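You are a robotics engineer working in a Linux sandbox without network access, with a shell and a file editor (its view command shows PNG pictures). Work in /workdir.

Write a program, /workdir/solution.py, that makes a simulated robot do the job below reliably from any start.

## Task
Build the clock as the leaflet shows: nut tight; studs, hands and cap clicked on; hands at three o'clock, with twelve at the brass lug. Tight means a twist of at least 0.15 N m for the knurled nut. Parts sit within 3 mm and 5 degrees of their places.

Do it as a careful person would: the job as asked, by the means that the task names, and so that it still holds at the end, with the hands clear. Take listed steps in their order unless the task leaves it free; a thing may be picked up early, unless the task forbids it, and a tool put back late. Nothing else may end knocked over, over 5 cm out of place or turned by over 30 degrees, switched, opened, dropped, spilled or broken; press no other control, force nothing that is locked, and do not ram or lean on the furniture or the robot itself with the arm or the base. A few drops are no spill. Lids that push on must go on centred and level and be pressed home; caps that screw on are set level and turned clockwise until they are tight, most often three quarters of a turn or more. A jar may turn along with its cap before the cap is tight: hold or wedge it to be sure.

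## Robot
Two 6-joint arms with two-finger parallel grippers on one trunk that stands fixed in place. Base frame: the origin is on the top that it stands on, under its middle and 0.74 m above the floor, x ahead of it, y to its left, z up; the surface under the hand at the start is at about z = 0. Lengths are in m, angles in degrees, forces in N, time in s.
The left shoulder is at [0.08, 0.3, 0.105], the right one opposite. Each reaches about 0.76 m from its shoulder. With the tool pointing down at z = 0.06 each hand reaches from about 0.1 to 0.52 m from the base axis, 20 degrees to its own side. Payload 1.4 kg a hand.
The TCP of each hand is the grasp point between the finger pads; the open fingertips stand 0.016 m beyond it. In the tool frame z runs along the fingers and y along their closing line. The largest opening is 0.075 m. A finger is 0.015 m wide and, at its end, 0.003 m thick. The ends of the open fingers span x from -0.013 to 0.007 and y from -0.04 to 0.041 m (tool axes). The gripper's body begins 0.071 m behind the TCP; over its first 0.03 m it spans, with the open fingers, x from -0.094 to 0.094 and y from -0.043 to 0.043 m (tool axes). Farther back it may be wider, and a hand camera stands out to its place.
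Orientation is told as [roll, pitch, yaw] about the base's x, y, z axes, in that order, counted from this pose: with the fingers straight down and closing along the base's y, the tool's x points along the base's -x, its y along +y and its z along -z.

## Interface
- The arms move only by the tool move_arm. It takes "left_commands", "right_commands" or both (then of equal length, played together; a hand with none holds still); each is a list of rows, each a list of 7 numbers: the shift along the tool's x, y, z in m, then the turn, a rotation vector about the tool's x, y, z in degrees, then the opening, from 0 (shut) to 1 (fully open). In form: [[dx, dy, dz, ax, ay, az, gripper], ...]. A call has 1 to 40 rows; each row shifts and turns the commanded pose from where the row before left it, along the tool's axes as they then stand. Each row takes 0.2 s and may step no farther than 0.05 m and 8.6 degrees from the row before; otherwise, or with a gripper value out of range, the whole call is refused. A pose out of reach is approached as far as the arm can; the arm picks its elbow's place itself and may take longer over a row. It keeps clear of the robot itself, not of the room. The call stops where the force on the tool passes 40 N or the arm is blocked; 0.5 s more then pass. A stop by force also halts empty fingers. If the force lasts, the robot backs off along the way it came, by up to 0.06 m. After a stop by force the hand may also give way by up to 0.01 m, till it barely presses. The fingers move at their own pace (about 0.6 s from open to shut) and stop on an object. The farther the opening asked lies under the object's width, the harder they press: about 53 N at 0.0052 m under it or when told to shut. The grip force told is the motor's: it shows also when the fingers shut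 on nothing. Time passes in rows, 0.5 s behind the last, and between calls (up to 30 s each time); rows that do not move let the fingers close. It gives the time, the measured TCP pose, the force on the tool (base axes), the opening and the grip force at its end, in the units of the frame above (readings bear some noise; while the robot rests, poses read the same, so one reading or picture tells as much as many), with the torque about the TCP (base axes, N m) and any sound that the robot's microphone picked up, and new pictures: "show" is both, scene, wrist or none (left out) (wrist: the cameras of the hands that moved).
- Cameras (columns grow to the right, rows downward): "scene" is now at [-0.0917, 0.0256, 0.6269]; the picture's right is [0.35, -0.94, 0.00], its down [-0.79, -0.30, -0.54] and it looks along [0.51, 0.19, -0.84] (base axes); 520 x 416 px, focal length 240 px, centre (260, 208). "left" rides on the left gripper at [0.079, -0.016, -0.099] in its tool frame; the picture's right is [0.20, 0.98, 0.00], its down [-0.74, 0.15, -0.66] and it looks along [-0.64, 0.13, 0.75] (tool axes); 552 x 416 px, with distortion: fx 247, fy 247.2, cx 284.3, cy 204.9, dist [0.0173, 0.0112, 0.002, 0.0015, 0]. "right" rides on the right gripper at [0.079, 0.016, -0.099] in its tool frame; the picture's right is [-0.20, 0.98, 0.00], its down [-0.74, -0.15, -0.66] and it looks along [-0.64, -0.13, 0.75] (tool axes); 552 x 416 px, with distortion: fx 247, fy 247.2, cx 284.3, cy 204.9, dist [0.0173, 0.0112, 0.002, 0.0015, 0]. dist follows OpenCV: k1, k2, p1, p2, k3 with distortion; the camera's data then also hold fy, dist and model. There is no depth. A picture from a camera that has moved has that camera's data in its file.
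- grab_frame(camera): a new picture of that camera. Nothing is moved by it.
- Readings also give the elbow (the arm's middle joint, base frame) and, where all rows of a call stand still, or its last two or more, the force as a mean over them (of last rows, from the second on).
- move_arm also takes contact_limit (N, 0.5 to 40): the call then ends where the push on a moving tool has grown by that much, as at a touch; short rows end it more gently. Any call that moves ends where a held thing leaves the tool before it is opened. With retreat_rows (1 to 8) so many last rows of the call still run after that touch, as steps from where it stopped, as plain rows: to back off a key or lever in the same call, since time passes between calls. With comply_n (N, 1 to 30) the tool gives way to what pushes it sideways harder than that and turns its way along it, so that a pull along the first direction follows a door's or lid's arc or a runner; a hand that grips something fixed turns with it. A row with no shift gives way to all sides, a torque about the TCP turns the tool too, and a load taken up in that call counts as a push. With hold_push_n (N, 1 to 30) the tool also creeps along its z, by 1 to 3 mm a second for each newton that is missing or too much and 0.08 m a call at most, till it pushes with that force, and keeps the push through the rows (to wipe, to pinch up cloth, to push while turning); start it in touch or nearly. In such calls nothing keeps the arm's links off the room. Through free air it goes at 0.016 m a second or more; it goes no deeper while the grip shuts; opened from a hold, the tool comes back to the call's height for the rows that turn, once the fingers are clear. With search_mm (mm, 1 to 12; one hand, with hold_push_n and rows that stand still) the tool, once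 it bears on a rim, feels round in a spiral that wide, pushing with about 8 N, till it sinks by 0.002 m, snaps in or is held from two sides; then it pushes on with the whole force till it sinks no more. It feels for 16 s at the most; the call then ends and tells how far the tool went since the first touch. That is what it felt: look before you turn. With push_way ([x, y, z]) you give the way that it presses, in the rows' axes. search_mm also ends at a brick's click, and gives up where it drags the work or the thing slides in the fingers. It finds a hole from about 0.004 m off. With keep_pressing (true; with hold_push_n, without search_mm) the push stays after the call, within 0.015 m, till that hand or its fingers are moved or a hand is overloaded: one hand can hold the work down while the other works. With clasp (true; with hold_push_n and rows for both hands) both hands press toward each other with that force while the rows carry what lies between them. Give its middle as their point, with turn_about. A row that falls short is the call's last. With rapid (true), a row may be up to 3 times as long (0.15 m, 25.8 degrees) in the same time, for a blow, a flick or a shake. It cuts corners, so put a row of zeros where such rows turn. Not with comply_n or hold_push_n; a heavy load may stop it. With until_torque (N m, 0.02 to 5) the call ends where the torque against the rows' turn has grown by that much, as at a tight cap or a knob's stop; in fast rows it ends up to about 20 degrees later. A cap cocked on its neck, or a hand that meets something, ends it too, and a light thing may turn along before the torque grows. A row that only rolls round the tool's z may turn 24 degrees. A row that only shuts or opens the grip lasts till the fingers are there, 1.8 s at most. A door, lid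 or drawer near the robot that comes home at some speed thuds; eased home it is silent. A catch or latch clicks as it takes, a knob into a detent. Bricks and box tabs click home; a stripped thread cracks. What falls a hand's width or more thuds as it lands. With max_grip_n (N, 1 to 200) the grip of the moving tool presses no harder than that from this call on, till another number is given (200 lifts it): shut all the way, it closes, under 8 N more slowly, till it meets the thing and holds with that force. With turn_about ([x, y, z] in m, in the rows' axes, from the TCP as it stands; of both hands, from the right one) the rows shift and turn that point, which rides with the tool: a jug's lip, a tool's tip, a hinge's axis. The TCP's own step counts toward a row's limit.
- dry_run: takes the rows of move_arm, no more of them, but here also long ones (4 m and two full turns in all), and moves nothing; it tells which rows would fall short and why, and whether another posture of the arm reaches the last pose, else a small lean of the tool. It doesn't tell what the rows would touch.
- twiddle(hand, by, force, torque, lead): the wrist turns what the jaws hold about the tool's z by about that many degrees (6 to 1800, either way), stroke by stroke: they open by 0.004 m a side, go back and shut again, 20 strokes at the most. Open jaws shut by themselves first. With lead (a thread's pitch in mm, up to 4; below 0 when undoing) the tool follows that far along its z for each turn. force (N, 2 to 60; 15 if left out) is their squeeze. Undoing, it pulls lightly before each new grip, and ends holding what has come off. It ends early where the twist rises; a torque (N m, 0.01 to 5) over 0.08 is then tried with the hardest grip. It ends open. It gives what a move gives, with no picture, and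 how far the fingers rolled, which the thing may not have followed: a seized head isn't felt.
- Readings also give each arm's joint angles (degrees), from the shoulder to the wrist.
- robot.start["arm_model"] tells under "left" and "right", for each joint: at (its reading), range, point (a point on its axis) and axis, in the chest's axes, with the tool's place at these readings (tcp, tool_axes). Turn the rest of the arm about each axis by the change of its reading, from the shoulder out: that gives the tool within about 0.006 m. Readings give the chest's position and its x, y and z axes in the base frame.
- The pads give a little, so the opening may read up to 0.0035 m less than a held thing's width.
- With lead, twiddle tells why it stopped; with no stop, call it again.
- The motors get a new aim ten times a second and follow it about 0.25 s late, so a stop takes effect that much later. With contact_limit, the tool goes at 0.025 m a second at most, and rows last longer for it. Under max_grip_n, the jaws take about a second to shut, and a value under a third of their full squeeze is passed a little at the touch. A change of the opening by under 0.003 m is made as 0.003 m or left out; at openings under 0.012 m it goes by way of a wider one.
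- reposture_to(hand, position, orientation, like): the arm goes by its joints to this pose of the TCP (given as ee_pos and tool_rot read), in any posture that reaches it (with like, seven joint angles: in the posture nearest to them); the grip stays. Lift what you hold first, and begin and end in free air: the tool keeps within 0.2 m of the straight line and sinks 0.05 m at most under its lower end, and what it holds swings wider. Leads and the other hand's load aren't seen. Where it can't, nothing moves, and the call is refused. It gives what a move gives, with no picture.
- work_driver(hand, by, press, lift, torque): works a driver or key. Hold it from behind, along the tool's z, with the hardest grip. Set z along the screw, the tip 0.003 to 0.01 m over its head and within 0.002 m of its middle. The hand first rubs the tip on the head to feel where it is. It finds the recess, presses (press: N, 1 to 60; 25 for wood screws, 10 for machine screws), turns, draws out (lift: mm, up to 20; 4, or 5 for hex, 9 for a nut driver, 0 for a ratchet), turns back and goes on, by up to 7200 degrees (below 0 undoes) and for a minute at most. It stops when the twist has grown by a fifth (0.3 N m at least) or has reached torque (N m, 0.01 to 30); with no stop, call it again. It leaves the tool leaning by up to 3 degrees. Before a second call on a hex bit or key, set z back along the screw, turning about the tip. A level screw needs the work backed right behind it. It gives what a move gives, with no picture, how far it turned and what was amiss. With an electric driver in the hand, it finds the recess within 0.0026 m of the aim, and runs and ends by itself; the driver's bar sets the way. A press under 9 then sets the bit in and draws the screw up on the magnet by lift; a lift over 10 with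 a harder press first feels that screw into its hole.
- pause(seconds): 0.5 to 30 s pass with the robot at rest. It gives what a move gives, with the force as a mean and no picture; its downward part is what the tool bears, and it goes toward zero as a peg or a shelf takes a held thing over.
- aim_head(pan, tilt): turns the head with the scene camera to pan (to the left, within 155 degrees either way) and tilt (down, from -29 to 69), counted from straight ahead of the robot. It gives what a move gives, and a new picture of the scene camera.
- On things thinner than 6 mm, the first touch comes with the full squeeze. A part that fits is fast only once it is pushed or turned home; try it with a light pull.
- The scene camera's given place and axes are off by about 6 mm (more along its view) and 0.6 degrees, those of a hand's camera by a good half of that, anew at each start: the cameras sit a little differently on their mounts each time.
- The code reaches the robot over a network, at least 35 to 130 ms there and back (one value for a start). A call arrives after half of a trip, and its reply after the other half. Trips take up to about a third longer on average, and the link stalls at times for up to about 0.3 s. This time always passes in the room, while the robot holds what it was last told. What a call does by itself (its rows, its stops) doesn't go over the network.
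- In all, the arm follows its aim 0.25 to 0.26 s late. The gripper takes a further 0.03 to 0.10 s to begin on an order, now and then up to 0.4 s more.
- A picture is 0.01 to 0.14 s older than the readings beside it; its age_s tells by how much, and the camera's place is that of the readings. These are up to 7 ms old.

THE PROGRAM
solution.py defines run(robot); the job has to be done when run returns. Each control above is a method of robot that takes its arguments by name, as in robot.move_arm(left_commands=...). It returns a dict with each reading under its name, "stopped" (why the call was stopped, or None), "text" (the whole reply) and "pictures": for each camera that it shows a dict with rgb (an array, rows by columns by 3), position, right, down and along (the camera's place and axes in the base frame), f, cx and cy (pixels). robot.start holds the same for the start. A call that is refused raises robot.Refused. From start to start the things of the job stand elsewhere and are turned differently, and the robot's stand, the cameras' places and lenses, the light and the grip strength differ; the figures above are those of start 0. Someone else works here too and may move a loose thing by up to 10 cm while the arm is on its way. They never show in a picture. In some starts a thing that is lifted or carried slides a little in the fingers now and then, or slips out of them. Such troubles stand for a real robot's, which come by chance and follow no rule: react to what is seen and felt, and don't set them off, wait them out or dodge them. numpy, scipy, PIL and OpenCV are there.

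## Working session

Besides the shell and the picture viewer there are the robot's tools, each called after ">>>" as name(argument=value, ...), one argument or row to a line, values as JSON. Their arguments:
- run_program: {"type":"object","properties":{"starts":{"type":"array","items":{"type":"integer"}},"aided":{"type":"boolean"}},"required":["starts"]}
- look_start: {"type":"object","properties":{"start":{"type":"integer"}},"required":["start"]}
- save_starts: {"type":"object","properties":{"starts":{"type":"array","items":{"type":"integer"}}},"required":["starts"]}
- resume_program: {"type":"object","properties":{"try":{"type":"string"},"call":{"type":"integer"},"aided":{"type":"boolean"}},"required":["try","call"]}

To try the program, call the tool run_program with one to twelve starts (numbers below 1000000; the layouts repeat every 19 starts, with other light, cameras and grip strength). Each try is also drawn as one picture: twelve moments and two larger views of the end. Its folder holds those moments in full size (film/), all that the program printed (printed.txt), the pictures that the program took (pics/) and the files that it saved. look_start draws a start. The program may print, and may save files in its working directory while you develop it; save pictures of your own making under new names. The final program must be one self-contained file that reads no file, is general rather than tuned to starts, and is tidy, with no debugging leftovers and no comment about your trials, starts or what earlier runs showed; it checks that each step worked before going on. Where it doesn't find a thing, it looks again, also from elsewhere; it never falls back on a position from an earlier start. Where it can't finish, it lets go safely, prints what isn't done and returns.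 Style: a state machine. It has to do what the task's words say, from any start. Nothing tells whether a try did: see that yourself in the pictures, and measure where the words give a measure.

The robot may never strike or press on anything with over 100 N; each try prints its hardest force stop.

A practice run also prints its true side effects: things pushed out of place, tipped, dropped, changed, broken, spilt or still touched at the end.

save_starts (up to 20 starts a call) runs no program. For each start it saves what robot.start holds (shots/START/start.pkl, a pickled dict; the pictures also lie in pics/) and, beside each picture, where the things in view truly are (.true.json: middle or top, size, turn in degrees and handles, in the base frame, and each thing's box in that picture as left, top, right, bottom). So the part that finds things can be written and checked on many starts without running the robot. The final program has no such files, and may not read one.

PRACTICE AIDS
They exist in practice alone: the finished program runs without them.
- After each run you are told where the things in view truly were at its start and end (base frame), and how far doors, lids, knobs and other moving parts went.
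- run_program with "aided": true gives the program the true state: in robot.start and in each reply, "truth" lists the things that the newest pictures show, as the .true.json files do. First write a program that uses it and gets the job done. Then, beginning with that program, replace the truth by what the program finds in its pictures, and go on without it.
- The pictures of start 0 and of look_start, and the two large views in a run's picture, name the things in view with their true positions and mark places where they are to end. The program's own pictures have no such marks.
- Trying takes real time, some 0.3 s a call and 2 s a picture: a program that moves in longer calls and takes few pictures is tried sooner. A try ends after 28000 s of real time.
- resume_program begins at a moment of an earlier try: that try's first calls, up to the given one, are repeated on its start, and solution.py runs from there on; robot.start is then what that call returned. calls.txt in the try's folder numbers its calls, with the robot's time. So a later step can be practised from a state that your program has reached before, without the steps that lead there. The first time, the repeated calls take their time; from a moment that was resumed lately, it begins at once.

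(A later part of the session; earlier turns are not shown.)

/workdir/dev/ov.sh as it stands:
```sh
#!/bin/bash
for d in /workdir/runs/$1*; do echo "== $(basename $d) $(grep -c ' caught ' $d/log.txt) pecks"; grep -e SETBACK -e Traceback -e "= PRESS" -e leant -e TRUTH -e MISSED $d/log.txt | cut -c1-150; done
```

>>> run_program(
  starts=[71,72,73,74,75,76,77,78,79,80,81,82],
  aided=true,
)

```text
start 71: the program ran to its end; ended at 298 s after 150 calls; force stops 0; side effects: none; picture: runs/043_start71/film.png
truly, at the start (base frame, m): clock movement middle [0.476, 0.007, 0.027], turned 138.0 degrees; poured clock face middle [0.328, 0.367, 0.034], turned -105.0 degrees; washer middle [0.307, 0.006, 0.018], turned -74.0 degrees; knurled nut middle [0.324, -0.052, 0.019], turned -74.0 degrees; hour hand middle [0.271, -0.012, 0.019], turned -74.0 degrees; minute hand middle [0.255, -0.103, 0.019], turned 16.0 degrees; drying puck middle [0.328, 0.367, 0.015], turned -125.0 degrees; clock case middle [0.357, 0.15, 0.021], turned -90.0 degrees; long frame rail middle [0.332, 0.505, 0.011], turned 0.0 degrees; short frame rail middle [0.332, 0.554, 0.011], turned 0.0 degrees; peg board middle [0.268, -0.068, 0.01], turned -74.0 degrees; long frame rail middle [0.332, 0.603, 0.011], turned 0.0 degrees; short frame rail middle [0.332, 0.652, 0.011], turned 0.0 degrees; clock leaflet middle [0.666, 0.025, 0.133], turned -88.0 degrees
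truly, at the end (base frame, m): clock movement middle [0.333, 0.15, 0.037], turned -90.0 degrees; poured clock face middle [0.328, 0.367, 0.034], turned -105.0 degrees; washer middle [0.307, 0.006, 0.018], turned -74.0 degrees; knurled nut middle [0.324, -0.052, 0.019], turned -74.0 degrees; hour hand middle [0.271, -0.012, 0.019], turned -74.0 degrees; minute hand middle [0.255, -0.103, 0.019], turned 16.0 degrees; centre cap middle [0.341, -0.109, 0.021], turned -74.0 degrees; long frame rail middle [0.332, 0.505, 0.011], turned 0.0 degrees; short frame rail middle [0.332, 0.554, 0.011], turned 0.0 degrees; long frame rail middle [0.332, 0.603, 0.011], turned 0.0 degrees; peg board middle [0.268, -0.068, 0.01], turned -74.0 degrees; back board middle [0.332, 0.83, 0.016], turned -90.0 degrees; clock case middle [0.357, 0.15, 0.021], turned -90.0 degrees
Not fitted: movement, face, washer, nut, stud at 12, stud at 3, stud at 6, stud at 9, hour hand, minute hand, cap.
What went wrong: the left hand was stopped in row 1 (left hand): the held thing left the tool; the movement is not to be found.

start 72: the program ran to its end; ended at 950 s after 668 calls; force stops 0; side effects: none; picture: runs/043_start72/film.png
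truly, at the start (base frame, m): clock movement middle [0.163, -0.226, 0.027], turned 16.0 degrees; poured clock face middle [0.283, 0.364, 0.034], turned -103.0 degrees; washer middle [0.329, -0.009, 0.018], turned -102.0 degrees; knurled nut middle [0.317, -0.068, 0.019], turned -102.0 degrees; hour stud middle [0.213, 0.021, 0.022], turned -102.0 degrees; hour stud middle [0.204, -0.022, 0.022], turned -102.0 degrees; hour stud middle [0.195, -0.065, 0.022], turned -102.0 degrees; hour stud middle [0.187, -0.108, 0.022], turned -102.0 degrees; hour hand middle [0.289, -0.008, 0.019], turned -102.0 degrees; minute hand middle [0.233, -0.081, 0.019], turned -12.0 degrees; clock case middle [0.307, 0.15, 0.021], turned -90.0 degrees; long frame rail middle [0.282, 0.505, 0.011], turned 0.0 degrees; clock leaflet middle [0.563, 0.092, 0.133], turned -81.0 degrees; short frame rail middle [0.282, 0.554, 0.011], turned 0.0 degrees; peg board middle [0.26, -0.056, 0.01], turned -102.0 degrees; long frame rail middle [0.282, 0.603, 0.011], turned 0.0 degrees
truly, at the end (base frame, m): poured clock face middle [0.286, 0.152, 0.03], turned -91.0 degrees; washer middle [0.286, 0.152, 0.035], turned -86.0 degrees; knurled nut middle [0.287, 0.152, 0.04], turned -46.0 degrees; hour stud middle [0.351, 0.15, 0.04], turned -68.0 degrees; hour stud middle [0.286, 0.088, 0.04], turned -78.0 degrees; hour stud middle [0.223, 0.153, 0.04], turned -70.0 degrees; hour stud middle [0.288, 0.216, 0.04], turned -48.0 degrees; hour hand middle [0.286, 0.135, 0.048], turned -92.0 degrees; minute hand middle [0.317, 0.151, 0.054], turned -91.0 degrees; centre cap middle [0.287, 0.152, 0.063], turned -34.0 degrees; long frame rail middle [0.282, 0.505, 0.011], turned 0.0 degrees; short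 frame rail middle [0.282, 0.554, 0.011], turned 0.0 degrees; long frame rail middle [0.282, 0.603, 0.011], turned 0.0 degrees; short frame rail middle [0.282, 0.652, 0.011], turned 0.0 degrees; drying puck middle [0.283, 0.36, 0.015], turned -123.0 degrees; peg board middle [0.259, -0.056, 0.01], turned -102.0 degrees
The clock is built.

start 73: the program ran to its end; ended at 1113 s after 757 calls; force stops 0; side effects: none; picture: runs/043_start73/film.png
truly, at the start (base frame, m): clock movement middle [0.417, -0.027, 0.027], turned 163.0 degrees; poured clock face middle [0.372, 0.354, 0.034], turned -61.0 degrees; washer middle [0.268, -0.036, 0.018], turned -60.0 degrees; knurled nut middle [0.298, -0.088, 0.019], turned -60.0 degrees; hour stud middle [0.161, -0.09, 0.022], turned -60.0 degrees; hour stud middle [0.183, -0.128, 0.022], turned -60.0 degrees; hour stud middle [0.205, -0.166, 0.022], turned -60.0 degrees; hour stud middle [0.226, -0.205, 0.022], turned -60.0 degrees; hour hand middle [0.237, -0.062, 0.019], turned -60.0 degrees; minute hand middle [0.243, -0.153, 0.019], turned 30.0 degrees; drying puck middle [0.372, 0.354, 0.015], turned -81.0 degrees; clock case middle [0.357, 0.15, 0.021], turned -90.0 degrees; long frame rail middle [0.332, 0.505, 0.011], turned 0.0 degrees; peg board middle [0.247, -0.117, 0.01], turned -60.0 degrees; short frame rail middle [0.332, 0.554, 0.011], turned 0.0 degrees; clock leaflet middle [0.62, 0.068, 0.133], turned -92.0 degrees
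truly, at the end (base frame, m): poured clock face middle [0.338, 0.152, 0.03], turned -91.0 degrees; washer middle [0.338, 0.151, 0.035], turned -33.0 degrees; knurled nut middle [0.338, 0.151, 0.04], turned 27.0 degrees; hour stud middle [0.402, 0.15, 0.04], turned -8.0 degrees; hour stud middle [0.337, 0.087, 0.04], turned 36.0 degrees; hour stud middle [0.274, 0.152, 0.04], turned -22.0 degrees; hour stud middle [0.339, 0.215, 0.04], turned 8.0 degrees; hour hand middle [0.338, 0.134, 0.048], turned -91.0 degrees; minute hand middle [0.368, 0.151, 0.054], turned -91.0 degrees; centre cap middle [0.338, 0.151, 0.063], turned -3.0 degrees; short frame rail middle [0.332, 0.554, 0.011], turned 0.0 degrees; long frame rail middle [0.332, 0.505, 0.011], turned 0.0 degrees; long frame rail middle [0.332, 0.603, 0.011], turned 0.0 degrees; peg board middle [0.246, -0.117, 0.01], turned -60.0 degrees; short frame rail middle [0.332, 0.652, 0.011], turned 0.0 degrees; drying puck middle [0.371, 0.351, 0.015], turned -80.0 degrees
The clock is built.

start 74: the program ran to its end; ended at 1200 s after 780 calls; force stops 0; side effects: none; picture: runs/043_start74/film.png
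truly, at the start (base frame, m): clock movement middle [0.405, -0.12, 0.027], turned -138.0 degrees; poured clock face middle [0.265, 0.317, 0.034], turned -78.0 degrees; washer middle [0.317, -0.104, 0.018], turned -91.0 degrees; knurled nut middle [0.316, -0.164, 0.019], turned -91.0 degrees; hour stud middle [0.195, -0.228, 0.022], turned -91.0 degrees; hour hand middle [0.277, -0.111, 0.019], turned -91.0 degrees; minute hand middle [0.236, -0.193, 0.019], turned -1.0 degrees; long frame rail middle [0.332, 0.455, 0.011], turned 0.0 degrees; clock leaflet middle [0.608, 0.203, 0.133], turned -102.0 degrees; peg board middle [0.258, -0.163, 0.01], turned -91.0 degrees; clock case middle [0.357, 0.1, 0.021], turned -90.0 degrees; short frame rail middle [0.332, 0.504, 0.011], turned 0.0 degrees; long frame rail middle [0.332, 0.553, 0.011], turned 0.0 degrees; short frame rail middle [0.332, 0.602, 0.011], turned 0.0 degrees
truly, at the end (base frame, m): poured clock face middle [0.335, 0.103, 0.03], turned -91.0 degrees; washer middle [0.336, 0.103, 0.035], turned -148.0 degrees; knurled nut middle [0.336, 0.102, 0.04], turned -24.0 degrees; hour stud middle [0.4, 0.101, 0.04], turned -50.0 degrees; hour stud middle [0.335, 0.038, 0.04], turned 14.0 degrees; hour stud middle [0.272, 0.104, 0.04], turned -41.0 degrees; hour stud middle [0.338, 0.166, 0.04], turned 34.0 degrees; hour hand middle [0.335, 0.085, 0.048], turned -92.0 degrees; minute hand middle [0.366, 0.102, 0.054], turned -92.0 degrees; centre cap middle [0.336, 0.102, 0.063], turned -13.0 degrees; peg board middle [0.257, -0.163, 0.01], turned -91.0 degrees; long frame rail middle [0.332, 0.553, 0.011], turned 0.0 degrees; short frame rail middle [0.332, 0.504, 0.011], turned 0.0 degrees; short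 frame rail middle [0.332, 0.602, 0.011], turned 0.0 degrees; long frame rail middle [0.332, 0.455, 0.011], turned 0.0 degrees; drying puck middle [0.265, 0.316, 0.015], turned -98.0 degrees
The clock is built.

start 75: the program ran to its end; ended at 877 s after 627 calls; force stops 0; side effects: none; picture: runs/043_start75/film.png
truly, at the start (base frame, m): clock movement middle [0.394, -0.043, 0.027], turned 42.0 degrees; poured clock face middle [0.246, 0.358, 0.034], turned -64.0 degrees; washer middle [0.234, -0.012, 0.018], turned -105.0 degrees; knurled nut middle [0.218, -0.07, 0.019], turned -105.0 degrees; hour hand middle [0.194, -0.008, 0.019], turned -105.0 degrees; minute hand middle [0.133, -0.078, 0.019], turned -15.0 degrees; clock case middle [0.307, 0.15, 0.021], turned -90.0 degrees; clock leaflet middle [0.582, 0.173, 0.133], turned -94.0 degrees; long frame rail middle [0.282, 0.505, 0.011], turned 0.0 degrees; short frame rail middle [0.282, 0.554, 0.011], turned 0.0 degrees; long frame rail middle [0.282, 0.603, 0.011], turned 0.0 degrees; peg board middle [0.162, -0.054, 0.01], turned -105.0 degrees; short frame rail middle [0.282, 0.652, 0.011], turned 0.0 degrees
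truly, at the end (base frame, m): poured clock face middle [0.286, 0.152, 0.03], turned -91.0 degrees; washer middle [0.286, 0.152, 0.035], turned -78.0 degrees; knurled nut middle [0.287, 0.152, 0.04], turned -88.0 degrees; hour stud middle [0.351, 0.15, 0.04], turned -52.0 degrees; hour stud middle [0.286, 0.088, 0.04], turned -67.0 degrees; hour stud middle [0.223, 0.153, 0.04], turned -168.0 degrees; hour stud middle [0.288, 0.216, 0.04], turned -116.0 degrees; hour hand middle [0.287, 0.135, 0.048], turned -91.0 degrees; minute hand middle [0.317, 0.151, 0.054], turned -91.0 degrees; centre cap middle [0.287, 0.152, 0.063], turned 9.0 degrees; long frame rail middle [0.282, 0.505, 0.011], turned 0.0 degrees; short frame rail middle [0.282, 0.554, 0.011], turned 0.0 degrees; long frame rail middle [0.282, 0.603, 0.011], turned 0.0 degrees; short frame rail middle [0.282, 0.652, 0.011], turned 0.0 degrees; drying puck middle [0.247, 0.355, 0.015], turned -83.0 degrees; peg board middle [0.161, -0.055, 0.01], turned -105.0 degrees
The clock is built.

start 76: the program ran to its end; ended at 1035 s after 723 calls; force stops 0; side effects: none; picture: runs/043_start76/film.png
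truly, at the start (base frame, m): clock movement middle [0.394, -0.02, 0.027], turned 31.0 degrees; poured clock face middle [0.239, 0.381, 0.034], turned -89.0 degrees; washer middle [0.23, -0.026, 0.018], turned -65.0 degrees; knurled nut middle [0.255, -0.08, 0.019], turned -65.0 degrees; hour hand middle [0.197, -0.049, 0.019], turned -65.0 degrees; minute hand middle [0.196, -0.141, 0.019], turned 25.0 degrees; clock case middle [0.307, 0.15, 0.021], turned -90.0 degrees; clock leaflet middle [0.614, 0.157, 0.133], turned -88.0 degrees; long frame rail middle [0.282, 0.505, 0.011], turned 0.0 degrees; peg board middle [0.202, -0.105, 0.01], turned -65.0 degrees; short frame rail middle [0.282, 0.554, 0.011], turned 0.0 degrees; long frame rail middle [0.282, 0.603, 0.011], turned 0.0 degrees; short frame rail middle [0.282, 0.652, 0.011], turned 0.0 degrees
truly, at the end (base frame, m): poured clock face middle [0.287, 0.152, 0.03], turned -91.0 degrees; washer middle [0.287, 0.152, 0.035], turned -38.0 degrees; knurled nut middle [0.287, 0.152, 0.04], turned -45.0 degrees; hour stud middle [0.352, 0.15, 0.04], turned -10.0 degrees; hour stud middle [0.286, 0.087, 0.04], turned -28.0 degrees; hour stud middle [0.224, 0.152, 0.04], turned -117.0 degrees; hour stud middle [0.289, 0.215, 0.04], turned 12.0 degrees; hour hand middle [0.287, 0.135, 0.048], turned -91.0 degrees; minute hand middle [0.317, 0.151, 0.054], turned -91.0 degrees; centre cap middle [0.287, 0.152, 0.063], turned -39.0 degrees; long frame rail middle [0.282, 0.505, 0.011], turned 0.0 degrees; short frame rail middle [0.282, 0.554, 0.011], turned 0.0 degrees; long frame rail middle [0.282, 0.603, 0.011], turned 0.0 degrees; drying puck middle [0.239, 0.381, 0.015], turned -108.0 degrees; short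 frame rail middle [0.282, 0.652, 0.011], turned 0.0 degrees; peg board middle [0.202, -0.106, 0.01], turned -65.0 degrees
The clock is built.

start 77: the program ran to its end; ended at 974 s after 691 calls; force stops 0; side effects: none; picture: runs/043_start77/film.png
truly, at the start (base frame, m): clock movement middle [0.462, -0.032, 0.027], turned 131.0 degrees; poured clock face middle [0.325, 0.348, 0.034], turned -82.0 degrees; washer middle [0.358, 0.006, 0.018], turned -83.0 degrees; knurled nut middle [0.365, -0.054, 0.019], turned -83.0 degrees; hour hand middle [0.319, -0.006, 0.019], turned -83.0 degrees; minute hand middle [0.289, -0.093, 0.019], turned 7.0 degrees; centre cap middle [0.372, -0.113, 0.021], turned -83.0 degrees; drying puck middle [0.325, 0.348, 0.015], turned -102.0 degrees; clock case middle [0.357, 0.15, 0.021], turned -90.0 degrees; long frame rail middle [0.332, 0.505, 0.011], turned 0.0 degrees; peg board middle [0.307, -0.06, 0.01], turned -83.0 degrees; short frame rail middle [0.332, 0.554, 0.011], turned 0.0 degrees; clock leaflet middle [0.676, 0.197, 0.133], turned -91.0 degrees; long frame rail middle [0.332, 0.603, 0.011], turned 0.0 degrees; short frame rail middle [0.332, 0.652, 0.011], turned 0.0 degrees
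truly, at the end (base frame, m): poured clock face middle [0.336, 0.153, 0.03], turned -92.0 degrees; washer middle [0.335, 0.153, 0.035], turned -70.0 degrees; knurled nut middle [0.336, 0.152, 0.04], turned 33.0 degrees; hour stud middle [0.4, 0.15, 0.04], turned -48.0 degrees; hour stud middle [0.335, 0.088, 0.04], turned -59.0 degrees; hour stud middle [0.272, 0.154, 0.04], turned -23.0 degrees; hour stud middle [0.338, 0.216, 0.04], turned 71.0 degrees; hour hand middle [0.336, 0.135, 0.048], turned -92.0 degrees; minute hand middle [0.366, 0.152, 0.054], turned -91.0 degrees; centre cap middle [0.336, 0.152, 0.063], turned -18.0 degrees; short frame rail middle [0.332, 0.554, 0.011], turned 0.0 degrees; long frame rail middle [0.332, 0.505, 0.011], turned 0.0 degrees; long frame rail middle [0.332, 0.603, 0.011], turned 0.0 degrees; short frame rail middle [0.332, 0.652, 0.011], turned 0.0 degrees; drying puck middle [0.324, 0.347, 0.015], turned -103.0 degrees; peg board middle [0.306, -0.06, 0.01], turned -83.0 degrees
The clock is built.

start 78: the program ran to its end; ended at 983 s after 666 calls; force stops 0; side effects: none; picture: runs/043_start78/film.png
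truly, at the start (base frame, m): clock movement middle [0.462, -0.09, 0.027], turned -168.0 degrees; poured clock face middle [0.338, 0.364, 0.034], turned -79.0 degrees; washer middle [0.311, 0.012, 0.018], turned -97.0 degrees; knurled nut middle [0.304, -0.048, 0.019], turned -97.0 degrees; hour stud middle [0.187, -0.011, 0.022], turned -97.0 degrees; hour stud middle [0.182, -0.055, 0.022], turned -97.0 degrees; hour stud middle [0.176, -0.098, 0.022], turned -97.0 degrees; hour hand middle [0.27, 0.01, 0.019], turned -97.0 degrees; minute hand middle [0.22, -0.068, 0.019], turned -7.0 degrees; drying puck middle [0.338, 0.364, 0.015], turned -99.0 degrees; clock case middle [0.357, 0.15, 0.021], turned -90.0 degrees; clock leaflet middle [0.621, 0.205, 0.133], turned -81.0 degrees; long frame rail middle [0.332, 0.505, 0.011], turned 0.0 degrees; short frame rail middle [0.332, 0.554, 0.011], turned 0.0 degrees; peg board middle [0.245, -0.04, 0.01], turned -97.0 degrees; long frame rail middle [0.332, 0.603, 0.011], turned 0.0 degrees
truly, at the end (base frame, m): poured clock face middle [0.337, 0.153, 0.03], turned -91.0 degrees; washer middle [0.337, 0.152, 0.035], turned -76.0 degrees; knurled nut middle [0.337, 0.152, 0.04], turned -72.0 degrees; hour stud middle [0.401, 0.15, 0.04], turned -55.0 degrees; hour stud middle [0.335, 0.088, 0.04], turned -66.0 degrees; hour stud middle [0.273, 0.153, 0.04], turned -60.0 degrees; hour stud middle [0.338, 0.216, 0.04], turned -40.0 degrees; hour hand middle [0.337, 0.135, 0.048], turned -91.0 degrees; minute hand middle [0.367, 0.152, 0.054], turned -91.0 degrees; centre cap middle [0.337, 0.152, 0.063], turned -22.0 degrees; short frame rail middle [0.332, 0.554, 0.011], turned 0.0 degrees; long frame rail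 middle [0.332, 0.505, 0.011], turned 0.0 degrees; long frame rail middle [0.332, 0.603, 0.011], turned 0.0 degrees; short frame rail middle [0.332, 0.652, 0.011], turned 0.0 degrees; drying puck middle [0.338, 0.363, 0.015], turned -99.0 degrees; peg board middle [0.245, -0.041, 0.01], turned -97.0 degrees
The clock is built.

start 79: the program ran to its end; ended at 1170 s after 840 calls; force stops 0; side effects: none; picture: runs/043_start79/film.png
truly, at the start (base frame, m): clock movement middle [0.494, 0.043, 0.027], turned -174.0 degrees; poured clock face middle [0.22, 0.31, 0.034], turned -79.0 degrees; washer middle [0.462, -0.066, 0.018], turned -92.0 degrees; knurled nut middle [0.459, -0.126, 0.019], turned -92.0 degrees; hour hand middle [0.421, -0.071, 0.019], turned -92.0 degrees; minute hand middle [0.378, -0.153, 0.019], turned -2.0 degrees; centre cap middle [0.457, -0.186, 0.021], turned -92.0 degrees; long frame rail middle [0.332, 0.455, 0.011], turned 0.0 degrees; peg board middle [0.401, -0.124, 0.01], turned -92.0 degrees; clock case middle [0.357, 0.1, 0.021], turned -90.0 degrees; short frame rail middle [0.332, 0.504, 0.011], turned 0.0 degrees; long frame rail middle [0.332, 0.553, 0.011], turned 0.0 degrees; short frame rail middle [0.332, 0.602, 0.011], turned 0.0 degrees; clock leaflet middle [0.649, 0.026, 0.133], turned -91.0 degrees
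truly, at the end (base frame, m): poured clock face middle [0.337, 0.102, 0.03], turned -91.0 degrees; washer middle [0.338, 0.102, 0.035], turned 41.0 degrees; knurled nut middle [0.337, 0.102, 0.04], turned -118.0 degrees; hour stud middle [0.401, 0.1, 0.04], turned 2.0 degrees; hour stud middle [0.336, 0.037, 0.04], turned -55.0 degrees; hour stud middle [0.273, 0.103, 0.04], turned -50.0 degrees; hour stud middle [0.338, 0.165, 0.04], turned -23.0 degrees; hour hand middle [0.337, 0.085, 0.048], turned -92.0 degrees; minute hand middle [0.367, 0.101, 0.054], turned -91.0 degrees; centre cap middle [0.337, 0.102, 0.063], turned -72.0 degrees; long frame rail middle [0.332, 0.553, 0.011], turned 0.0 degrees; short frame rail middle [0.332, 0.504, 0.011], turned 0.0 degrees; short frame rail middle [0.332, 0.602, 0.011], turned 0.0 degrees; long frame rail middle [0.332, 0.455, 0.011], turned 0.0 degrees; drying puck middle [0.219, 0.31, 0.015], turned -99.0 degrees; peg board middle [0.4, -0.124, 0.01], turned -92.0 degrees
The clock is built.

start 80: the program ran to its end; ended at 857 s after 588 calls; force stops 0; side effects: none; picture: runs/043_start80/film.png
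truly, at the start (base frame, m): clock movement middle [0.384, -0.111, 0.027], turned -22.0 degrees; poured clock face middle [0.326, 0.346, 0.034], turned -90.0 degrees; washer middle [0.261, -0.038, 0.018], turned -119.0 degrees; knurled nut middle [0.231, -0.091, 0.019], turned -119.0 degrees; hour hand middle [0.222, -0.025, 0.019], turned -119.0 degrees; minute hand middle [0.147, -0.078, 0.019], turned -29.0 degrees; drying puck middle [0.326, 0.346, 0.015], turned -110.0 degrees; clock case middle [0.357, 0.15, 0.021], turned -90.0 degrees; long frame rail middle [0.332, 0.505, 0.011], turned 0.0 degrees; clock leaflet middle [0.623, 0.175, 0.133], turned -74.0 degrees; short frame rail middle [0.332, 0.554, 0.011], turned 0.0 degrees; long frame rail middle [0.332, 0.603, 0.011], turned 0.0 degrees; peg board middle [0.18, -0.062, 0.01], turned -119.0 degrees; short frame rail middle [0.332, 0.652, 0.011], turned 0.0 degrees
truly, at the end (base frame, m): poured clock face middle [0.337, 0.152, 0.03], turned -91.0 degrees; washer middle [0.337, 0.152, 0.035], turned -91.0 degrees; knurled nut middle [0.337, 0.152, 0.04], turned -100.0 degrees; hour stud middle [0.401, 0.15, 0.04], turned -72.0 degrees; hour stud middle [0.336, 0.088, 0.04], turned -79.0 degrees; hour stud middle [0.273, 0.153, 0.04], turned -71.0 degrees; hour stud middle [0.338, 0.216, 0.04], turned -137.0 degrees; hour hand middle [0.337, 0.135, 0.048], turned -92.0 degrees; minute hand middle [0.367, 0.151, 0.054], turned -91.0 degrees; centre cap middle [0.337, 0.152, 0.063], turned 16.0 degrees; short frame rail middle [0.332, 0.554, 0.011], turned 0.0 degrees; long frame rail middle [0.332, 0.505, 0.011], turned 0.0 degrees; long frame rail middle [0.332, 0.603, 0.011], turned 0.0 degrees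; short frame rail middle [0.332, 0.652, 0.011], turned 0.0 degrees; drying puck middle [0.326, 0.345, 0.015], turned -110.0 degrees; peg board middle [0.18, -0.062, 0.01], turned -119.0 degrees
The clock is built.

start 81: the program ran to its end; ended at 938 s after 623 calls; force stops 0; side effects: none; picture: runs/043_start81/film.png
truly, at the start (base frame, m): clock movement middle [0.492, -0.046, 0.027], turned 103.0 degrees; poured clock face middle [0.242, 0.386, 0.034], turned -89.0 degrees; washer middle [0.312, 0.004, 0.018], turned -100.0 degrees; knurled nut middle [0.302, -0.055, 0.019], turned -100.0 degrees; hour stud middle [0.195, 0.031, 0.022], turned -100.0 degrees; hour stud middle [0.188, -0.013, 0.022], turned -100.0 degrees; hour stud middle [0.18, -0.056, 0.022], turned -100.0 degrees; hour stud middle [0.172, -0.099, 0.022], turned -100.0 degrees; hour hand middle [0.272, 0.004, 0.019], turned -100.0 degrees; minute hand middle [0.218, -0.071, 0.019], turned -10.0 degrees; clock case middle [0.357, 0.15, 0.021], turned -90.0 degrees; long frame rail middle [0.332, 0.505, 0.011], turned 0.0 degrees; clock leaflet middle [0.659, 0.202, 0.133], turned -88.0 degrees; short frame rail middle [0.332, 0.554, 0.011], turned 0.0 degrees; peg board middle [0.244, -0.045, 0.01], turned -100.0 degrees; long frame rail middle [0.332, 0.603, 0.011], turned 0.0 degrees
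truly, at the end (base frame, m): poured clock face middle [0.337, 0.152, 0.03], turned -91.0 degrees; washer middle [0.336, 0.151, 0.035], turned -79.0 degrees; knurled nut middle [0.337, 0.152, 0.04], turned -84.0 degrees; hour stud middle [0.401, 0.15, 0.04], turned -60.0 degrees; hour stud middle [0.336, 0.088, 0.04], turned -68.0 degrees; hour stud middle [0.273, 0.153, 0.04], turned -62.0 degrees; hour stud middle [0.338, 0.215, 0.04], turned -42.0 degrees; hour hand middle [0.336, 0.135, 0.048], turned -92.0 degrees; minute hand middle [0.367, 0.151, 0.054], turned -91.0 degrees; centre cap middle [0.337, 0.152, 0.063], turned 39.0 degrees; drying puck middle [0.242, 0.385, 0.015], turned -109.0 degrees; long frame rail middle [0.332, 0.505, 0.011], turned 0.0 degrees; short frame rail middle [0.332, 0.554, 0.011], turned 0.0 degrees; long frame rail middle [0.332, 0.603, 0.011], turned 0.0 degrees; short frame rail middle [0.332, 0.652, 0.011], turned 0.0 degrees; peg board middle [0.244, -0.045, 0.01], turned -100.0 degrees
The clock is built.

start 82: the program ran to its end; ended at 1009 s after 686 calls; force stops 0; side effects: none; picture: runs/043_start82/film.png
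truly, at the start (base frame, m): clock movement middle [0.467, -0.094, 0.027], turned -7.0 degrees; poured clock face middle [0.386, 0.338, 0.034], turned -80.0 degrees; washer middle [0.274, -0.035, 0.018], turned -82.0 degrees; knurled nut middle [0.282, -0.095, 0.019], turned -82.0 degrees; hour hand middle [0.235, -0.047, 0.019], turned -82.0 degrees; minute hand middle [0.207, -0.135, 0.019], turned 8.0 degrees; drying puck middle [0.386, 0.338, 0.015], turned -100.0 degrees; clock case middle [0.357, 0.15, 0.021], turned -90.0 degrees; long frame rail middle [0.332, 0.505, 0.011], turned 0.0 degrees; short frame rail middle [0.332, 0.554, 0.011], turned 0.0 degrees; peg board middle [0.224, -0.102, 0.01], turned -82.0 degrees; clock leaflet middle [0.617, 0.073, 0.133], turned -90.0 degrees; long frame rail middle [0.332, 0.603, 0.011], turned 0.0 degrees; short frame rail middle [0.332, 0.652, 0.011], turned 0.0 degrees
truly, at the end (base frame, m): poured clock face middle [0.337, 0.152, 0.03], turned -91.0 degrees; washer middle [0.336, 0.151, 0.035], turned -48.0 degrees; knurled nut middle [0.337, 0.152, 0.04], turned 95.0 degrees; hour stud middle [0.401, 0.15, 0.04], turned -32.0 degrees; hour stud middle [0.336, 0.087, 0.04], turned -45.0 degrees; hour stud middle [0.273, 0.153, 0.04], turned -100.0 degrees; hour stud middle [0.339, 0.215, 0.04], turned -20.0 degrees; hour hand middle [0.336, 0.135, 0.048], turned -92.0 degrees; minute hand middle [0.367, 0.151, 0.054], turned -90.0 degrees; centre cap middle [0.337, 0.152, 0.063], turned -41.0 degrees; long frame rail middle [0.332, 0.505, 0.011], turned 0.0 degrees; short frame rail middle [0.332, 0.554, 0.011], turned 0.0 degrees; long frame rail middle [0.332, 0.603, 0.011], turned 0.0 degrees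; short frame rail middle [0.332, 0.652, 0.011], turned 0.0 degrees; peg board middle [0.223, -0.102, 0.01], turned -82.0 degrees; drying puck middle [0.383, 0.33, 0.015], turned -100.0 degrees
The clock is built.
```

```bash
cd /workdir; dev/ov.sh 043; cut -c1-220 runs/043_start71/log.txt | tail -90
```

```text
== 043_start71 0 pecks
[74] SETBACK movement the left hand was stopped in row 1 (left hand): the held thing left the tool
[75] TRUTH movement [([0.333, 0.15, 0.037], -90.0, 0, [0.01, 0.063])]
[86] SETBACK movement the movement is not to be found
[87] TRUTH movement [([0.333, 0.15, 0.037], -90.0, 0, [0.01, 0.063])]
[98] SETBACK movement the movement is not to be found
[99] TRUTH movement [([0.333, 0.15, 0.037], -90.0, 0, [0.01, 0.063])]
[110] SETBACK movement the movement is not to be found
[111] TRUTH movement [([0.333, 0.15, 0.037], -90.0, 0, [0.01, 0.063])]
[122] SETBACK movement the movement is not to be found
[123] TRUTH movement [([0.333, 0.15, 0.037], -90.0, 0, [0.01, 0.063])]
[134] SETBACK movement the movement is not to be found
[135] TRUTH movement [([0.333, 0.15, 0.037], -90.0, 0, [0.01, 0.063])]
[146] SETBACK movement the movement is not to be found
== 043_start72 17 pecks
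[589] ===== PRESS minute hand t=846
== 043_start73 14 pecks
[189]   PROBE MISSED -1.88
[197]   PROBE MISSED -1.84
[198] SETBACK nut the nut does not come to rest where it should
== 043_start74 11 pecks
[413] ===== PRESS stud at 3 t=696
[666] SETBACK minute hand the left hand was stopped in row 5 (left hand): the held thing left the tool
[667] TRUTH minute hand [([0.195, 0.15, 0.002], -37.0, 2, [-0.002, 0.007])]
== 043_start75 11 pecks
== 043_start76 24 pecks
== 043_start77 13 pecks
[538] SETBACK minute hand the left hand was stopped in row 5 (left hand): the held thing left the tool
[539] TRUTH minute hand [([0.192, 0.149, 0.002], -19.0, 2, [-0.002, 0.007])]
== 043_start78 18 pecks
== 043_start79 16 pecks
[690] SETBACK minute hand the right hand was stopped in row 3 (right hand): the held thing left the tool
[691] TRUTH minute hand [([0.38, -0.153, 0.019], -6.0, 0, [0.016, 0.022])]
== 043_start80 11 pecks
== 043_start81 14 pecks
== 043_start82 18 pecks
[70] travel left via 0 room 0.00 height 60.27
[72] clock 0.80 [-0.48  1.66 -1.34  0.29  0.14  0.12] T<[357. 150.  21.] -90.0 0 [ 0. 41.]>
[72] in hand 0.79 0.92 379 [-0.61 -0.    1.67  0.53  0.11  0.07] T<[334. 148.  64.] -91.0 1 [37. 91.]>
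[72] mark left case 0.80 [-0.48  1.66 -1.34  0.29  0.14  0.12]
[72]    taken True [337.8 151.7   0. ] [ 0.   0.  -0.6] T<[357. 150.  21.] -90.0 0 [ 0. 41.]>
[74]   ~ move_arm stopped in row 1 (left hand): the held thing left the tool; the commanded pose is now the measured one
[74] SETBACK movement the left hand was stopped in row 1 (left hand): the held thing left the tool
[74] ===== RECOVER movement t=152
[74] recover left tip [333.4 151.   28. ] F [1.6, 0.2, 0.9] T [0.0, -0.01, -0.07] open 8.5 50.30
[75] TRUTH movement [([0.333, 0.15, 0.037], -90.0, 0, [0.01, 0.063])]
[78] travel left via 0 room 0.00 height 58.00
[80] scan {'case': [(0.63, 333.0, 132.0), (0.43, 231.0, -60.0)], 'board': [(0.9, 261.0, -84.0), (0.54, 348.0, 141.0)], 'face': [(0.48, 327.0, 351.0), (0.21, 294.0, 417.0)], 'movement': [(0.49, 342.0, 138.0), (0.34, 294.0
[80] ===== FIND movement t=160
[80] travel left via 0 room 0.00 height 58.00
[82] find movement 0.48 [341.8 148.1   0.4] [-0.  -0.  -0.1] T<[333. 150.  37.] -90.0 0 [10. 63.]>
[82] travel left via 0 room 0.00 height 58.00
[84] find movement 0.24 [316.5 320.3   0.1] [  -0.    -0.  -135.8] T<[333. 150.  37.] -90.0 0 [10. 63.]>
[84] travel left via 0 room 0.00 height 55.00
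[86] find movement 0.24 [292.5 345.5   0. ] [   0.     0.  -158.6] T<[333. 150.  37.] -90.0 0 [10. 63.]>
[86] SETBACK movement the movement is not to be found
[86] ===== RECOVER movement t=172
[86] recover left tip [265.1 316.7  91. ] F [0.8, 0.3, 1.2] T [0.04, 0.0, -0.03] open 74.7 0.00
[87] TRUTH movement [([0.333, 0.15, 0.037], -90.0, 0, [0.01, 0.063])]
[90] travel left via 0 room 0.00 height 55.00
[92] scan {'case': [(0.61, 327.0, 135.0), (0.44, 228.0, -60.0)], 'board': [(0.9, 258.0, -81.0), (0.54, 345.0, 141.0)], 'face': [(0.47, 321.0, 351.0), (0.2, 291.0, 417.0)], 'movement': [(0.53, 336.0, 141.0), (0.31, 303.0,
[92] ===== FIND movement t=180
[92] travel left via 0 room 0.00 height 58.00
[94] find movement 0.49 [342.  147.8   0.4] [-0.  0.  0.] T<[333. 150.  37.] -90.0 0 [10. 63.]>
[94] travel left via 0 room 0.00 height 58.00
[96] find movement 0.22 [318.2 321.6  -0. ] [  -0.     0.  -130.2] T<[333. 150.  37.] -90.0 0 [10. 63.]>
[96] travel left via 0 room 0.00 height 58.00
[98] find movement 0.31 [617.9  54.8   0.1] [   0.    -0.  -156.2] T<[333. 150.  37.] -90.0 0 [10. 63.]>
[98] SETBACK movement the movement is not to be found
[98] ===== RECOVER movement t=194
[98] recover left tip [554.7  46.7  93.4] F [4.5, -1.9, 2.4] T [0.02, 0.01, -0.03] open 74.7 0.00
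[99] TRUTH movement [([0.333, 0.15, 0.037], -90.0, 0, [0.01, 0.063])]
[102] travel left via 0 room 0.00 height 46.00
[104] scan {'case': [(0.61, 336.0, 132.0), (0.43, 234.0, -57.0)], 'board': [(0.91, 267.0, -84.0), (0.54, 351.0, 141.0)], 'face': [(0.49, 330.0, 351.0), (0.21, 300.0, 417.0)], 'movement': [(0.5, 345.0, 138.0), (0.25, 378.
[104] ===== FIND movement t=205
[104] travel left via 0 room 0.00 height 58.00
[106] find movement 0.48 [341.4 148.4   0.4] [-0.  -0.  -0.2] T<[333. 150.  37.] -90.0 0 [10. 63.]>
[106] travel left via 0 room 0.00 height 58.00
[108] find movement 0.32 [351.1 150.2  -0.2] [ -0.    0.  179.4] T<[333. 150.  37.] -90.0 0 [10. 63.]>
[108] travel left via 0 room 0.00 height 58.00
[110] find movement 0.32 [628.   35.6   0.1] [ -0.    0.  112.1] T<[333. 150.  37.] -90.0 0 [10. 63.]>
[110] SETBACK movement the movement is not to be found
[110] ===== RECOVER movement t=218
[110] recover left tip [566.2  40.3  91.1] F [-5.3, 2.4, -1.7] T [-0.05, -0.02, 0.0] open 74.7 0.00
[111] TRUTH movement [([0.333, 0.15, 0.037], -90.0, 0, [0.01, 0.063])]
[114] travel left via 0 room 0.00 height 46.00
[116] scan {'case': [(0.62, 333.0, 132.0), (0.44, 231.0, -60.0)], 'board': [(0.89, 261.0, -84.0), (0.54, 348.0, 141.0)], 'face': [(0.47, 327.0, 351.0), (0.21, 294.0, 417.0)], 'movement': [(0.5, 342.0, 138.0), (0.34, 294.
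[116] ===== FIND movement t=228
[116] travel left via 0 room 0.00 height 58.00
[118] find movement 0.47 [341.7 148.8   0.4] [-0. -0. -0.] T<[333. 150.  37.] -90.0 0 [10. 63.]>
[118] travel left via 0 room 0.00 height 58.00
[120] find movement 0.24 [320.  325.4   0. ] [  -0.     0.  -114.5] T<[333. 150.  37.] -90.0 0 [10. 63.]>
[120] travel left via 0 room 0.00 height 55.00
[122] find movement 0.25 [292.2 347.1  -0. ] [   0.    -0.  -157.5] T<[333. 150.  37.] -90.0 0 [10. 63.]>
[122] SETBACK movement the movement is not to be found
[122] ===== RECOVER movement t=240
[122] recover left tip [263.9 317.   89.7] F [-0.2, -0.2, -0.1] T [0.02, -0.01, 0.0] open 74.7 0.20
[123] TRUTH movement [([0.333, 0.15, 0.037], -90.0, 0, [0.01, 0.063])]
[126] travel left via 0 room 0.00 height 55.00
[128] scan {'case': [(0.61, 327.0, 132.0), (0.44, 228.0, -60.0)], 'board': [(0.89, 258.0, -81.0), (0.54, 345.0, 141.0)], 'face': [(0.47, 321.0, 351.0), (0.2, 291.0, 417.0)], 'movement': [(0.5, 336.0, 138.0), (0.33, 303.0
[128] ===== FIND movement t=248
[128] travel left via 0 room 0.00 height 58.00
[130] find movement 0.50 [341.9 147.7   0.4] [-0.  0.  0.] T<[333. 150.  37.] -90.0 0 [10. 63.]>
[130] travel left via 0 room 0.00 height 58.00
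[132] find movement 0.20 [326.9 315.    0. ] [   0.    -0.  -147.5] T<[333. 150.  37.] -90.0 0 [10. 63.]>
[132] travel left via 0 room 0.00 height 58.00
[134] find movement 0.29 [616.7  55.4   0.1] [   0.     0.  -156.4] T<[333. 150.  37.] -90.0 0 [10. 63.]>
[134] SETBACK movement the movement is not to be found
[134] ===== RECOVER movement t=262
[134] recover left tip [558.7  47.5  90.9] F [-0.9, 1.0, -0.7] T [0.01, -0.01, 0.0] open 74.7 0.00
[135] TRUTH movement [([0.333, 0.15, 0.037], -90.0, 0, [0.01, 0.063])]
[138] travel left via 0 room 0.00 height 46.00
[140] scan {'case': [(0.61, 336.0, 132.0), (0.44, 234.0, -57.0)], 'board': [(0.9, 267.0, -84.0), (0.54, 354.0, 141.0)], 'face': [(0.48, 330.0, 351.0), (0.22, 300.0, 417.0)], 'movement': [(0.5, 345.0, 138.0), (0.28, 309.0
[140] ===== FIND movement t=273
[140] travel left via 0 room 0.00 height 58.00
[142] find movement 0.46 [341.6 148.4   0.4] [-0.  -0.  -0.2] T<[333. 150.  37.] -90.0 0 [10. 63.]>
[142] travel left via 0 room 0.00 height 58.00
[144] find movement 0.27 [319.5 324.9   0. ] [  0.   -0.  155.1] T<[333. 150.  37.] -90.0 0 [10. 63.]>
[144] travel left via 0 room 0.00 height 58.00
[146] find movement 0.29 [627.1  30.7   0.1] [ -0.  -0. -73.] T<[333. 150.  37.] -90.0 0 [10. 63.]>
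[146] SETBACK movement the movement is not to be found
[146] ===== RECOVER movement t=288
[146] recover left tip [567.4  44.9  90. ] F [-1.0, -0.2, -0.1] T [-0.01, -0.01, 0.04] open 74.7 0.10
[146] ===== GIVE_UP movement t=288
[149] ===== FINISH movement t=292
[149] travel left via 0 room 0.00 height 46.00
```

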